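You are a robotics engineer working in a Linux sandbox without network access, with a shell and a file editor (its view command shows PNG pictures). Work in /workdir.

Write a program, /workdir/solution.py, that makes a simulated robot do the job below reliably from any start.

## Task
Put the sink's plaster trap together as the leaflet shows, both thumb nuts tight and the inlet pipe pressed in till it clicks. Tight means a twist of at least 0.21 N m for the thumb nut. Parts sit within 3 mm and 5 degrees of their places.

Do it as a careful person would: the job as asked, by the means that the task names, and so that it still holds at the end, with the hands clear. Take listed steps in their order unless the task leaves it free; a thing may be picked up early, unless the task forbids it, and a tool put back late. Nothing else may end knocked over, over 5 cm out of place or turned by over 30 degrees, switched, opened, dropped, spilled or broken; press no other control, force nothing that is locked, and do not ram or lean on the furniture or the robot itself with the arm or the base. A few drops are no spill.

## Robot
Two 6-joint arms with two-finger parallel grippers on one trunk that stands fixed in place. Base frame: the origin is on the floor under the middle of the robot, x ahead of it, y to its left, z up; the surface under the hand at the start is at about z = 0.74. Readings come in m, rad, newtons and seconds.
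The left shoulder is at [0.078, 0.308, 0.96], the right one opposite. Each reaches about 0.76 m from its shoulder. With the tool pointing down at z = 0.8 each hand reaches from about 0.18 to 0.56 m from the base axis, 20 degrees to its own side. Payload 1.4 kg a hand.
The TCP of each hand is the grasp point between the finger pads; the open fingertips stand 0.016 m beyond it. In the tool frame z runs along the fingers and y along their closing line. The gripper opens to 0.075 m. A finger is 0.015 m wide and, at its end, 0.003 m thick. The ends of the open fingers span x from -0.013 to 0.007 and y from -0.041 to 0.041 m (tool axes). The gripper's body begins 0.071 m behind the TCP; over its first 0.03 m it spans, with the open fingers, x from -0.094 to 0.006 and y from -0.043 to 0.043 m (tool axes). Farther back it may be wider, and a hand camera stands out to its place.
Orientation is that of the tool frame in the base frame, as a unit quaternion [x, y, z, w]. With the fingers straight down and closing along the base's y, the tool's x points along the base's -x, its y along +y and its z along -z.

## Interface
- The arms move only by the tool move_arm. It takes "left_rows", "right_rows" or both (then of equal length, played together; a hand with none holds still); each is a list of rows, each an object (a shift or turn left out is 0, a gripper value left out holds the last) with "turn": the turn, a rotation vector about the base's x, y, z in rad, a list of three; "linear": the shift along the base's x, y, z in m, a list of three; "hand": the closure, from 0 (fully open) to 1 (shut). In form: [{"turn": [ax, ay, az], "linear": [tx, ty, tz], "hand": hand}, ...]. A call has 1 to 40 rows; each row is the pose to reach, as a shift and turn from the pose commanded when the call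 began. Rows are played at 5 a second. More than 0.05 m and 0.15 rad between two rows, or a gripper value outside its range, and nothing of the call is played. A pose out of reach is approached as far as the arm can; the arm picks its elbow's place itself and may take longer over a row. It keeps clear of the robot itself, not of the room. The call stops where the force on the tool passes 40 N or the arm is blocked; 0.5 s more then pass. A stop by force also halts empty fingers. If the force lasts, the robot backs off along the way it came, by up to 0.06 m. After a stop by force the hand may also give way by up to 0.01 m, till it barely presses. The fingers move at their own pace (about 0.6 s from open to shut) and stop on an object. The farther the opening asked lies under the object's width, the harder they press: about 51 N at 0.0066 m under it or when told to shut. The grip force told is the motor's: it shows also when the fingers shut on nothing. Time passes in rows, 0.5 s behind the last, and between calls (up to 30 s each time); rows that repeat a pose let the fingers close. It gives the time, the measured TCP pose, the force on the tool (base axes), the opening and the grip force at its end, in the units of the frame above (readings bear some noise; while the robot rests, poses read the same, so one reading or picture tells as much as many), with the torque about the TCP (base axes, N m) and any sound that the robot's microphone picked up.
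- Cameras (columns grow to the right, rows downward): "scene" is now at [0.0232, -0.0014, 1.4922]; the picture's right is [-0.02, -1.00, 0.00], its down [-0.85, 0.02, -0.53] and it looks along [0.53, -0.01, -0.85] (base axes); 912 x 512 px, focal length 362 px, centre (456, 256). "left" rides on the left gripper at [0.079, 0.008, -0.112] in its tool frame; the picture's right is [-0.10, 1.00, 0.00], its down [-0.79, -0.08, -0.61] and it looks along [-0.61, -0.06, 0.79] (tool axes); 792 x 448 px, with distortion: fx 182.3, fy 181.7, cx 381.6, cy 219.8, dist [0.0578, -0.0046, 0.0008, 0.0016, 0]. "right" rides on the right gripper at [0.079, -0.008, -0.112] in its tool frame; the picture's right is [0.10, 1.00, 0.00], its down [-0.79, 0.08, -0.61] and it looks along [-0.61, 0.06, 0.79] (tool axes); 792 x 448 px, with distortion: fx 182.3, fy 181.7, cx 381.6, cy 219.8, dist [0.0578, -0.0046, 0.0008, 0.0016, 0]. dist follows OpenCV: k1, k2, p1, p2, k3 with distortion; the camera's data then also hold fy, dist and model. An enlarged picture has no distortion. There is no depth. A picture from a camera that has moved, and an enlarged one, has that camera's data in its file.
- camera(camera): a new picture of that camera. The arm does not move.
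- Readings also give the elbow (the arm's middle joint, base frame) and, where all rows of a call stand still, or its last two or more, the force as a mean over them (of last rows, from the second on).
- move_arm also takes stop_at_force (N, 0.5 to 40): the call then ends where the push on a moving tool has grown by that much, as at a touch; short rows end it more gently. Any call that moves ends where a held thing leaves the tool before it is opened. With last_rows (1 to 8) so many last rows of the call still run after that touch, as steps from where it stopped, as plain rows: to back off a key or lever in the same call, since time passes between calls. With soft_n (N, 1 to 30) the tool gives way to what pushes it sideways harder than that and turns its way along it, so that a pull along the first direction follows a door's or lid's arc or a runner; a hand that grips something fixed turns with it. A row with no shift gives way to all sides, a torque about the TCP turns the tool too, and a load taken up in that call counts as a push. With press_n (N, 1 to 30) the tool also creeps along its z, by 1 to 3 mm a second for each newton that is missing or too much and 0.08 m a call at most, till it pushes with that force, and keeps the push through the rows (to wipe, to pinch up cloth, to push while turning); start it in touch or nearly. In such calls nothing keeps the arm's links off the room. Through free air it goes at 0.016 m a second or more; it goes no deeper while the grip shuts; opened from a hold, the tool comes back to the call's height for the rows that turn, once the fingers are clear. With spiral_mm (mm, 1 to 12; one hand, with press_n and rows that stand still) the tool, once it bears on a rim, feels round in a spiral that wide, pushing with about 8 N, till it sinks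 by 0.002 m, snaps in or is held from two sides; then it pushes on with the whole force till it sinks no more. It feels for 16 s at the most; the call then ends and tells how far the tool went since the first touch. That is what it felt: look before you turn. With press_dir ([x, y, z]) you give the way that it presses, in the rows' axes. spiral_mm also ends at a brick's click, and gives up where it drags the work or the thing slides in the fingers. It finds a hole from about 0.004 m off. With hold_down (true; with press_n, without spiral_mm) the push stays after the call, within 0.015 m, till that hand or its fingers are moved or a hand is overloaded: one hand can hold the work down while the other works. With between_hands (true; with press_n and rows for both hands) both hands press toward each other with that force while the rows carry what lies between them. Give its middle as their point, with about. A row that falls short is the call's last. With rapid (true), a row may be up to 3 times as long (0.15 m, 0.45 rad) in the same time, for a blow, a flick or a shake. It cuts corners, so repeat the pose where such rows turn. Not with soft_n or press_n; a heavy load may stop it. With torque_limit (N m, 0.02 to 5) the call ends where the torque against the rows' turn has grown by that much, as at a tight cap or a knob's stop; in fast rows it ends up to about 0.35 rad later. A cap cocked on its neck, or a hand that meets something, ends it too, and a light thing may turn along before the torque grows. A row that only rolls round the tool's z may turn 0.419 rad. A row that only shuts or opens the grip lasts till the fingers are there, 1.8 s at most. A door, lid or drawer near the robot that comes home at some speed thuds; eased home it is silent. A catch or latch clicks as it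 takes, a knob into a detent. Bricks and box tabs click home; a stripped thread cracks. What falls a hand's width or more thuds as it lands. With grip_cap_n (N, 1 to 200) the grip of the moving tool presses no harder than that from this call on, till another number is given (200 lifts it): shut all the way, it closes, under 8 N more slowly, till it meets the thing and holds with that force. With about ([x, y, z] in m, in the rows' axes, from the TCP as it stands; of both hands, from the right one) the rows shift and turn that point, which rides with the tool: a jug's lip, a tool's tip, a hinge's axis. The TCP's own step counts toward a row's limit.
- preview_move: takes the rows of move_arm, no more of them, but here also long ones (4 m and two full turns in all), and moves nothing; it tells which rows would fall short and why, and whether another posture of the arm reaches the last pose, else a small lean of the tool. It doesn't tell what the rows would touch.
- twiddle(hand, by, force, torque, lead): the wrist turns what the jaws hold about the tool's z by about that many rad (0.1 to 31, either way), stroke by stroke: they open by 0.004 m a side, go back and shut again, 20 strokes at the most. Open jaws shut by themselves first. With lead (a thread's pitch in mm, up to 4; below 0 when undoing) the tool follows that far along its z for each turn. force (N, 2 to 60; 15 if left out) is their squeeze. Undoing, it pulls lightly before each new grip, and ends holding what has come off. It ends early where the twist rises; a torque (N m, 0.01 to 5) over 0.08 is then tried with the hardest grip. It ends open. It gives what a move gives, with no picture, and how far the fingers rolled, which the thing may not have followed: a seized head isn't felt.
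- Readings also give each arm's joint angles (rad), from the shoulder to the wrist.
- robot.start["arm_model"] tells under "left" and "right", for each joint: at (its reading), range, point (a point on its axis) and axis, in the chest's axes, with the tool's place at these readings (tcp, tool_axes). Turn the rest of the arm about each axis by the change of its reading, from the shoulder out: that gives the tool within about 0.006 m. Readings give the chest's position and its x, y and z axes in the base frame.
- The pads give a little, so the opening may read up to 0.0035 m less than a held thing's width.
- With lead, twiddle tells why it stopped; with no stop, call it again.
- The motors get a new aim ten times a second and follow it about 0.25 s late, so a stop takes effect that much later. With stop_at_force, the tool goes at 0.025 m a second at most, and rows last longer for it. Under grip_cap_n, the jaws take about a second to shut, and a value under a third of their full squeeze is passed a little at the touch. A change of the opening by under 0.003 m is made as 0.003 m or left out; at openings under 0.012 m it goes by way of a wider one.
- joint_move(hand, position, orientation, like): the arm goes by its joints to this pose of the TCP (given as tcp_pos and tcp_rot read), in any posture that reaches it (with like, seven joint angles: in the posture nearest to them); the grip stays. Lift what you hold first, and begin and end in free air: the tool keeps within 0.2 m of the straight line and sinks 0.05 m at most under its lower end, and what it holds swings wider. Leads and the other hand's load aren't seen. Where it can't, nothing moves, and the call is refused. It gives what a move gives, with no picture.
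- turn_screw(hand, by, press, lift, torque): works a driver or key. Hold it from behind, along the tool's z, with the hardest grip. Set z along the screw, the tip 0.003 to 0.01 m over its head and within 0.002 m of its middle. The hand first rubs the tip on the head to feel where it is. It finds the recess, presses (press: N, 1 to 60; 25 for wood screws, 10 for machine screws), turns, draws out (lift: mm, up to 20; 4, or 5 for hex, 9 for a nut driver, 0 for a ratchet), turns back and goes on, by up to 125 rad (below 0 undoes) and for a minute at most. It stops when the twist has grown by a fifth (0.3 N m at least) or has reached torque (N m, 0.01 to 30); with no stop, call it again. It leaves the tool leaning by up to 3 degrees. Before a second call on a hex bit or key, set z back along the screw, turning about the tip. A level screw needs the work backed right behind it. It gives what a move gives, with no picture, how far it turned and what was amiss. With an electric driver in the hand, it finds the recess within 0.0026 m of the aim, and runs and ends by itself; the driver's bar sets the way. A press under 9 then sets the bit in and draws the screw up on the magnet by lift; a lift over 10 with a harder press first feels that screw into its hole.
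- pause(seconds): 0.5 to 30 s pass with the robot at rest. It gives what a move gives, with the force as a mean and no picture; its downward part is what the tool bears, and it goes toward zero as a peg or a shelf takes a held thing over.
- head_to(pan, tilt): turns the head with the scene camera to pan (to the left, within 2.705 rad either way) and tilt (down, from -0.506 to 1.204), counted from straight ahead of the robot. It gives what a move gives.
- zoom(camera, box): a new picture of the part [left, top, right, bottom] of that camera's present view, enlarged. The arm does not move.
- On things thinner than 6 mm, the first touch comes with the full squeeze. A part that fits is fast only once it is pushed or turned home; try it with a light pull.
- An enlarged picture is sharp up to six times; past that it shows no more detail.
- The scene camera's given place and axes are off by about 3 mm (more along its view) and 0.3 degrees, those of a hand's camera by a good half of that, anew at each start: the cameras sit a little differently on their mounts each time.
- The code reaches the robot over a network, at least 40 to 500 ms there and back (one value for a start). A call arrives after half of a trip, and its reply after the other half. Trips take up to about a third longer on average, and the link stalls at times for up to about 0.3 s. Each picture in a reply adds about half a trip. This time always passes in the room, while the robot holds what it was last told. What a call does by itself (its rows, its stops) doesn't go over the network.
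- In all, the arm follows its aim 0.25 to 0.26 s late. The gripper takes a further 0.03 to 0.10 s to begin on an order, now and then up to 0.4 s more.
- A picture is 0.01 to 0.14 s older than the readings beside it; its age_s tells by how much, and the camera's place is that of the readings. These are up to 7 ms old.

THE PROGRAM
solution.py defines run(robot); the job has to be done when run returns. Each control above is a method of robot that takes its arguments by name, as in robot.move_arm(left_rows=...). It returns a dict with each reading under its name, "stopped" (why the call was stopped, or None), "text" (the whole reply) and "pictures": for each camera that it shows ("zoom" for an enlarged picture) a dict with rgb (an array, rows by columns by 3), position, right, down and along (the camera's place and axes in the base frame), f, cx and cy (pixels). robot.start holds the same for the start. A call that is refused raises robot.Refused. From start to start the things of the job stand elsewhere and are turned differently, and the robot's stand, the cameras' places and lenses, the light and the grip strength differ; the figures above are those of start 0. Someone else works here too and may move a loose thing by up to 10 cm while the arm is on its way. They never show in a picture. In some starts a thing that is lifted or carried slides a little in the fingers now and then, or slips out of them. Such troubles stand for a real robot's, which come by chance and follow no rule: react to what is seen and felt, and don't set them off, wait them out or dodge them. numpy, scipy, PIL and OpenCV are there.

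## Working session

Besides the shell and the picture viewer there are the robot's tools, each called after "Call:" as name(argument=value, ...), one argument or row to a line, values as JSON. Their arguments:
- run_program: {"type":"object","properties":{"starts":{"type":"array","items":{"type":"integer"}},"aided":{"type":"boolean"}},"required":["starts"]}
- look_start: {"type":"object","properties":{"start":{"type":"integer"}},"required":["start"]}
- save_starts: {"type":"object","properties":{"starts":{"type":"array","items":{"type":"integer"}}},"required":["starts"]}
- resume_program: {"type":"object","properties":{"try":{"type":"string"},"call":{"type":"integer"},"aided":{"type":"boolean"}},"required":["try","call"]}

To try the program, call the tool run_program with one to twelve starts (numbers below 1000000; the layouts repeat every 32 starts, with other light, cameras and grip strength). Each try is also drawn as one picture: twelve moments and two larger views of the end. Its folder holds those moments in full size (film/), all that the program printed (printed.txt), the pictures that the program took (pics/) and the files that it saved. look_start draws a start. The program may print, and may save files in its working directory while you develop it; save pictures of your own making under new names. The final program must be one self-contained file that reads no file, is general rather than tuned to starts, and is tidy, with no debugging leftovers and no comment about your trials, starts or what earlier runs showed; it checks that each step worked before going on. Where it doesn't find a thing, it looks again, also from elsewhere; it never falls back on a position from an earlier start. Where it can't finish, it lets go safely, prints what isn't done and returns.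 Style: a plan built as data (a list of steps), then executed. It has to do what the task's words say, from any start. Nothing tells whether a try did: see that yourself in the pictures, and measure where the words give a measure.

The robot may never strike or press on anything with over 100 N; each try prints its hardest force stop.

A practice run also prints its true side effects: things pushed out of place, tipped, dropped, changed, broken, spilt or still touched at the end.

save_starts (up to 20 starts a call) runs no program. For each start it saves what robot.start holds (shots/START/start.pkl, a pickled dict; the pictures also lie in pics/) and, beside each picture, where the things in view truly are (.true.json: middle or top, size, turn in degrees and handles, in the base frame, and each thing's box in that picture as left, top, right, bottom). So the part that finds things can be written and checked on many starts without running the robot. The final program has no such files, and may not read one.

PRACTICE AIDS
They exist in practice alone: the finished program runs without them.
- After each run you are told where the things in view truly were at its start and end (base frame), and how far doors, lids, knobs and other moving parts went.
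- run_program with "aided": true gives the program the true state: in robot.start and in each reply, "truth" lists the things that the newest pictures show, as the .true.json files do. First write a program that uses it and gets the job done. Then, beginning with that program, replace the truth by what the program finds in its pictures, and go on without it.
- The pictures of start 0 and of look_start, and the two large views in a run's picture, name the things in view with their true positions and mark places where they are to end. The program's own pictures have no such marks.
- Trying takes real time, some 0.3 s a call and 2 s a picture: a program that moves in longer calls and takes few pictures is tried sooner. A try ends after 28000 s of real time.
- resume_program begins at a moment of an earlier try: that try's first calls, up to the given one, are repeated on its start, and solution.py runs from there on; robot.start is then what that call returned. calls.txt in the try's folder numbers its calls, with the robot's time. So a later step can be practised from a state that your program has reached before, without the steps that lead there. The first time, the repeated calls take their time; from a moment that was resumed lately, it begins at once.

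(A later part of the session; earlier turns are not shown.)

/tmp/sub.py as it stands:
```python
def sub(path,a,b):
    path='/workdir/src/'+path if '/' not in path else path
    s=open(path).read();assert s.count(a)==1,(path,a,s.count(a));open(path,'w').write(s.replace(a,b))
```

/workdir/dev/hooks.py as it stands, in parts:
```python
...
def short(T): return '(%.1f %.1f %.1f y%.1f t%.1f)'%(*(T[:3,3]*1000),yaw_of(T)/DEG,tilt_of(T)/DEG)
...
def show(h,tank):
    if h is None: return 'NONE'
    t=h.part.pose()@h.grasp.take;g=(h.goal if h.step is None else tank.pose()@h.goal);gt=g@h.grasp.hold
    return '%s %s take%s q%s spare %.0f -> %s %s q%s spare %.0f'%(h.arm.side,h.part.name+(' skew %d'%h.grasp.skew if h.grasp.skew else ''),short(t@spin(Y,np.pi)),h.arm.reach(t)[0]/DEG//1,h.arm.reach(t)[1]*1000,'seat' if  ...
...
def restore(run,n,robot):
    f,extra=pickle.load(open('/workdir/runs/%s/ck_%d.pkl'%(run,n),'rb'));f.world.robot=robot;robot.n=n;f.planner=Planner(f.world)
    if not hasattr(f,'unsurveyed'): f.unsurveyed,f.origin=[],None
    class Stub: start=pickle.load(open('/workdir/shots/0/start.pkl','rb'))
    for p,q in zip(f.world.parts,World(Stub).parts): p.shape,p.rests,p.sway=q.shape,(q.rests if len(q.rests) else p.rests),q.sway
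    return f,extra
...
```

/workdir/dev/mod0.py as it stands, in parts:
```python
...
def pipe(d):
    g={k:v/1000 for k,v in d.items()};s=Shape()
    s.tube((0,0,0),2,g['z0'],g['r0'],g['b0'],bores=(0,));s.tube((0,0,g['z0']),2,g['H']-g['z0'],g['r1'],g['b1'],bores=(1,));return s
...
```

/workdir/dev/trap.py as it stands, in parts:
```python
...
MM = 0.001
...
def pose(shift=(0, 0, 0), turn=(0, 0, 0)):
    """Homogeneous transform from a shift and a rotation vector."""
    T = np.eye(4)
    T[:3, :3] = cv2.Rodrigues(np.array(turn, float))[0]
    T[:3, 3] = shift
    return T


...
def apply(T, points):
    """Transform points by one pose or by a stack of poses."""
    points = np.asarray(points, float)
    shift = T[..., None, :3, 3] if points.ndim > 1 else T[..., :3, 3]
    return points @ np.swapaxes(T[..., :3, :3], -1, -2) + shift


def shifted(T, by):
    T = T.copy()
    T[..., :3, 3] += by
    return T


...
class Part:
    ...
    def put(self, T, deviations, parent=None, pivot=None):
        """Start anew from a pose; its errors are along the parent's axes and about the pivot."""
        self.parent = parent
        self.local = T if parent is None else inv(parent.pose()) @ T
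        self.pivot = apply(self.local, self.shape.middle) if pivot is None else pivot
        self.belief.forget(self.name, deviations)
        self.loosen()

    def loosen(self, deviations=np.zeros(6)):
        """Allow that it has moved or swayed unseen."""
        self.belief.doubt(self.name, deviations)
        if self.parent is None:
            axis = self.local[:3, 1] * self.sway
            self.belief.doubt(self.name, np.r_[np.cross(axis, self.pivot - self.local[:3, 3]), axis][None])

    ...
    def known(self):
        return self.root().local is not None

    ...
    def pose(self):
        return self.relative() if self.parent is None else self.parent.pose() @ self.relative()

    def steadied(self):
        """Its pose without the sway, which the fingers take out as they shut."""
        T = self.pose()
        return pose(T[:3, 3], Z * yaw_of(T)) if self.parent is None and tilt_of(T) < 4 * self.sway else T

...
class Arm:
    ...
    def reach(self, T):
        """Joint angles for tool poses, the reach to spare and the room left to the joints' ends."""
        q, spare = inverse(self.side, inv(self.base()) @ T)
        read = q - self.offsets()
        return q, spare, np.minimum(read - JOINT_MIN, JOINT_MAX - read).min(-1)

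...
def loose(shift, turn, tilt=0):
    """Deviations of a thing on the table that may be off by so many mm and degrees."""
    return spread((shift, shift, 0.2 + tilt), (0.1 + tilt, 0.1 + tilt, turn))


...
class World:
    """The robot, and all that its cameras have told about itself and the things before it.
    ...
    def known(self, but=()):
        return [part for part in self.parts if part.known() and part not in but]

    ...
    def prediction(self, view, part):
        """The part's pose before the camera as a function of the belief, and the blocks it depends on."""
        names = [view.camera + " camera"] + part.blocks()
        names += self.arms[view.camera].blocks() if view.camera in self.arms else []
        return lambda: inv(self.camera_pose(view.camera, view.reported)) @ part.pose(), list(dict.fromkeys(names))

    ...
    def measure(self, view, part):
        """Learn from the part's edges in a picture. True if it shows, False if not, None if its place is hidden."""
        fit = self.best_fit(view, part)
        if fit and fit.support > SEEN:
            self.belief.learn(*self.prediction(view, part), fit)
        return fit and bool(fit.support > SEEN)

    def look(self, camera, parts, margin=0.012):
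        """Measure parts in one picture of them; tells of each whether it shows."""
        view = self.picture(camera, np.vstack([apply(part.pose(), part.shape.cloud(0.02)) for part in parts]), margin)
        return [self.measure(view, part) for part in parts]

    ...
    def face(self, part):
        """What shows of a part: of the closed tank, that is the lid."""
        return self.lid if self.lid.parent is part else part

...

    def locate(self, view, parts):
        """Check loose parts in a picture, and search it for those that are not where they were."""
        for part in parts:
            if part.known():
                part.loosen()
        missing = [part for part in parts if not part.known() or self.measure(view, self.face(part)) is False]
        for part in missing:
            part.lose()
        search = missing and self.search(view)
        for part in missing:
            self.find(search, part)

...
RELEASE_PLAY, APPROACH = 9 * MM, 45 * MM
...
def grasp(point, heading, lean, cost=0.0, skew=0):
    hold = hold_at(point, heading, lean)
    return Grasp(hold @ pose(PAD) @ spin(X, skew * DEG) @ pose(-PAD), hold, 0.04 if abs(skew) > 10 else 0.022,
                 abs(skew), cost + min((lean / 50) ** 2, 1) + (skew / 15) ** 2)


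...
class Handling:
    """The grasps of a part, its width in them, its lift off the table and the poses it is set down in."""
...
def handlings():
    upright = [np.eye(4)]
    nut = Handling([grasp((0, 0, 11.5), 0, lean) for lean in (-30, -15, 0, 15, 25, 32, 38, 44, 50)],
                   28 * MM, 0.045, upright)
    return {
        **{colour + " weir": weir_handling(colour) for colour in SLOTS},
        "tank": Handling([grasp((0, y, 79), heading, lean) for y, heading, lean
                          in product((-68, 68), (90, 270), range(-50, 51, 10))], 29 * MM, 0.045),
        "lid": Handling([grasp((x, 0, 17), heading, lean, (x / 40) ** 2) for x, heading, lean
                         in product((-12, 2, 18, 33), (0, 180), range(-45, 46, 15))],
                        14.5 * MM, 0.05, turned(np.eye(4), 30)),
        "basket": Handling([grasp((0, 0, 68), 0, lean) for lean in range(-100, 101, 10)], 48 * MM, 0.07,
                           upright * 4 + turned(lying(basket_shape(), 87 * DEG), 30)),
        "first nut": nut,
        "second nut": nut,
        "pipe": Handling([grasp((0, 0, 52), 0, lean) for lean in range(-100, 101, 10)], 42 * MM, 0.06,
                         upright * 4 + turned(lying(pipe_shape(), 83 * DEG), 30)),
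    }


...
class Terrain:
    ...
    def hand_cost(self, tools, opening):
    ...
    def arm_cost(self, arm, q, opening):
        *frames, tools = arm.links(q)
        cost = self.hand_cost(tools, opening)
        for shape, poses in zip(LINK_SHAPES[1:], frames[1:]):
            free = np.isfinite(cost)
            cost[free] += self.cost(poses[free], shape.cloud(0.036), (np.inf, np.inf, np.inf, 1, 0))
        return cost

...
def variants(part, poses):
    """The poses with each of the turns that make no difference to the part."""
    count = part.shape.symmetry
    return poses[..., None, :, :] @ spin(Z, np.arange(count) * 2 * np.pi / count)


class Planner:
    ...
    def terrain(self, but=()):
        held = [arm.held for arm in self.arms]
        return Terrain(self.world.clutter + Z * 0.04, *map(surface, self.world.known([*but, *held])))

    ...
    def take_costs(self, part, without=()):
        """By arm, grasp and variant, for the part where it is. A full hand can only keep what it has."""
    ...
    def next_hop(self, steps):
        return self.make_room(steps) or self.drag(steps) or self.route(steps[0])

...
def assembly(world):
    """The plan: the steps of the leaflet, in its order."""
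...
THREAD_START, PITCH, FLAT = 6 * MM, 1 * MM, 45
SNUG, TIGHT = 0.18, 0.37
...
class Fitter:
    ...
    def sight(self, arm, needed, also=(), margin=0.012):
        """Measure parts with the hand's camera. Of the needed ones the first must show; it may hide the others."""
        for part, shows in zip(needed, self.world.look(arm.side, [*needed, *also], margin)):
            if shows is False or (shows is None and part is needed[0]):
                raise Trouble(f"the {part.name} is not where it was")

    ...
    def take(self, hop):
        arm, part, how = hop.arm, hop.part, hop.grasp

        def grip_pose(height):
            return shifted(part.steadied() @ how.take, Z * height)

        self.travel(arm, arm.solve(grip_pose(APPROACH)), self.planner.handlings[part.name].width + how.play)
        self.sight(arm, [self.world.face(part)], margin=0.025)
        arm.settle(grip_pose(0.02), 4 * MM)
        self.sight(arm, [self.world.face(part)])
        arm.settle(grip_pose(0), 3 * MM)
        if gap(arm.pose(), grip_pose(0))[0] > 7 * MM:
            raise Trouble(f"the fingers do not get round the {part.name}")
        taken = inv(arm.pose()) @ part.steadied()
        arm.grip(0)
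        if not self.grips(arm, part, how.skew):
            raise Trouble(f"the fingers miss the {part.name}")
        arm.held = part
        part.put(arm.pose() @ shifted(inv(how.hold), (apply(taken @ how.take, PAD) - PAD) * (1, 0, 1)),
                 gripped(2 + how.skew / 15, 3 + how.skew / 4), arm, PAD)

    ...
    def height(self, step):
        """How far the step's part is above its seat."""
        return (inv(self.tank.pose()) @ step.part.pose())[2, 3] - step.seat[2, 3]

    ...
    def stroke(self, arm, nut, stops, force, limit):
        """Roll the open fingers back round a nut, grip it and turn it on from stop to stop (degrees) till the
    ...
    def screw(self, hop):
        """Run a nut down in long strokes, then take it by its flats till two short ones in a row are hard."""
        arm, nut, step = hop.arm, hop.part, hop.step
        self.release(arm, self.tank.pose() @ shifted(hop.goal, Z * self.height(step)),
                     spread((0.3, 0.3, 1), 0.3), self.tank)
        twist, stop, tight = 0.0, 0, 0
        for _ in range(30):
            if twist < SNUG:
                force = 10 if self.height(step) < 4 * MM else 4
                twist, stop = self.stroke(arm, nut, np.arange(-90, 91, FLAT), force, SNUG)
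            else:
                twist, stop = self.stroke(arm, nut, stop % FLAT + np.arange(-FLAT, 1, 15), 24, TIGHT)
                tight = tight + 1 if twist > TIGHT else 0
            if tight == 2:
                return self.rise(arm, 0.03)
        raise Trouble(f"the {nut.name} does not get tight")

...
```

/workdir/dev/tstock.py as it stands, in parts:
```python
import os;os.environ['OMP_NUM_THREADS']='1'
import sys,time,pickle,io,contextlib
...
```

View /tmp/m.jpg

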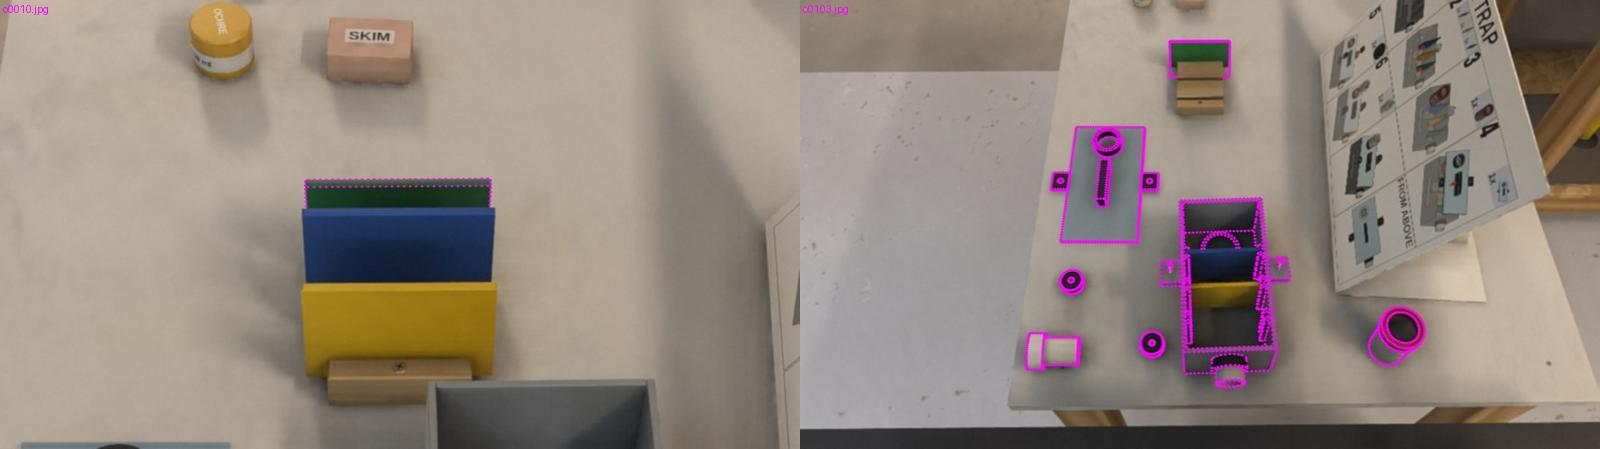

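```bash
cd /workdir/dev; python3 - <<'EOF'
from sub import sub
sub('f_world.py','''    def locate(self, view, parts):
        """Check loose parts in a picture, and search it for those that are not where they were."""
        for part in parts:
            if part.known():
                part.loosen()
        missing = [part for part in parts if not part.known() or self.measure(view, self.face(part)) is False]
''','''    def stays(self, view, part):
        """Whether a part is about where it was. If the wide picture leaves a doubt, a close one measures it."""
        fit, middle = self.fit(view, part), part.shape.middle
        if fit and fit.support > 0.45:
            if np.linalg.norm(apply(fit.C - self.prediction(view, part)[0](), middle)) < 2 * MM:
                return True
        return self.look(view.camera, [part], 0.03) != [False]

    def locate(self, view, parts):
        """Check loose parts in a picture, and search it for those that are not where they were."""
        missing = [part for part in parts if not (part.known() and self.stays(view, self.face(part)))]
''')
sub('h_job.py','''        self.sight(arm, [self.world.face(part)], margin=0.025)
''','''        part.loosen()
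        self.sight(arm, [self.world.face(part)], margin=0.025)
''')
sub('h_job.py','''                force = 10 if self.height(step) < 4 * MM else 4
                twist, stop = self.stroke(arm, nut, np.arange(-90, 91, FLAT), force, SNUG)
            else:
                twist, stop = self.stroke(arm, nut, stop % FLAT + np.arange(-FLAT, 1, 15), 24, TIGHT)''','''                pace, force = (30, 10) if self.height(step) < 3.5 * MM else (60, 4)
                twist, stop = self.stroke(arm, nut, np.arange(-90, 91, pace), force, SNUG)
            else:
                twist, stop = self.stroke(arm, nut, stop % FLAT + np.arange(-FLAT, 1, 7.5), 24, TIGHT)''')
sub('g_plan.py','''"pipe": Handling([grasp((0, 0, 52), 0, lean) for lean in range(-100, 101, 10)]''','''"pipe": Handling([grasp((0, 0, 52), 0, lean) for lean in range(-150, 151, 10)]''')
sub('g_plan.py','''"basket": Handling([grasp((0, 0, 68), 0, lean) for lean in range(-100, 101, 10)]''','''"basket": Handling([grasp((0, 0, 68), 0, lean) for lean in range(-150, 151, 10)]''')
EOF
python3 build.py; python3 - <<'EOF'
import os;os.environ['OMP_NUM_THREADS']='1'
from trap import *
import hooks,time
class R: pass
f,steps=hooks.restore('033_start2',102,R());w=f.world;P=f.planner;p=w.weirs[2]
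p.put(pose((.7305,.0008,.746),(0,0,.01)),loose(1,1))
T=P.terrain()
for a in P.arms:
  for skew in(36,39,42,45):
    out=[]
    for lean in(54,59,63,66,70):
        best=(-99,)
        for sg in(-1,1):
            g=grasp((0,-40,56-6),90,lean,0,skew*sg);tools=variants(p,p.steadied())@g.take
            q,sp,room=a.reach(tools);sp2=a.reach(shifted(tools,Z*APPROACH))[1];i=sp.argmax()
            best=max(best,(sp[i]*1000,sp2[i]*1000,T.hand_cost(tools[i:i+1],.045)[0],T.arm_cost(a,q[i:i+1],.045)[0]))
        out.append('%d:%.0f/%.0f c%.1f/%.1f'%(lean,*best))
    print(a.side,skew,' | '.join(out))
f,steps=hooks.restore('033_start4',514,R());w=f.world;P=f.planner;t=time.time()
print(hooks.short(w.pipe.pose()),P.take_costs(w.pipe).min((1,2)))
print(hooks.show(P.next_hop(assembly(w)[-1:]),w.tank),time.time()-t)
EOF
```

```text
2079 lines
left 36 54:-8/-9 c0.3/0.3 | 59:-3/-3 c1.3/1.0 | 63:0/1 c2.7/2.7 | 66:2/4 cinf/inf | 70:4/7 cinf/inf
left 39 54:-1/-2 c0.3/0.3 | 59:4/4 c1.6/1.6 | 63:7/8 cinf/inf | 66:8/10 cinf/inf | 70:10/13 cinf/inf
left 42 54:5/5 c0.4/0.4 | 59:10/10 c2.0/2.0 | 63:12/14 cinf/inf | 66:14/16 cinf/inf | 70:16/19 cinf/inf
left 45 54:11/11 c2.3/2.3 | 59:15/16 c5.6/5.6 | 63:17/19 cinf/inf | 66:19/22 cinf/inf | 70:21/24 cinf/inf
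right 36 54:-5/-7 c2.8/3.8 | 59:-0/-1 cinf/inf | 63:3/3 cinf/inf | 66:5/6 cinf/inf | 70:7/9 cinf/inf
right 39 54:2/1 c2.8/2.8 | 59:6/6 cinf/inf | 63:9/10 cinf/inf | 66:11/13 cinf/inf | 70:13/16 cinf/inf
right 42 54:8/8 c2.9/2.9 | 59:12/13 cinf/inf | 63:15/16 cinf/inf | 66:17/19 cinf/inf | 70:19/22 cinf/inf
right 45 54:14/14 c1.1/1.1 | 59:18/19 c4.4/4.4 | 63:20/22 cinf/inf | 66:22/24 cinf/inf | 70:23/27 cinf/inf
(630.8 -301.5 755.9 y28.1 t82.8) [inf 1.5]
right pipe take(669.9 -280.6 766.3 y28.1 t47.2) q[ -3.  64.  64.   7.  68. -22.] spare 50 -> spot (310.1 -265.6 756.0 y-95.5 t83.0) q[ 22.  23. 146. -14. 134.  37.] spare 50 3.86310076713562
```

```bash
cd /workdir
cat solution.py
```

```text
import os;os.environ['OMP_NUM_THREADS']='1'
import sys; sys.path.insert(0,'/workdir/dev')
from trap import *
import rec,hooks,time,traceback
def run(robot): hooks.harness(robot)
```

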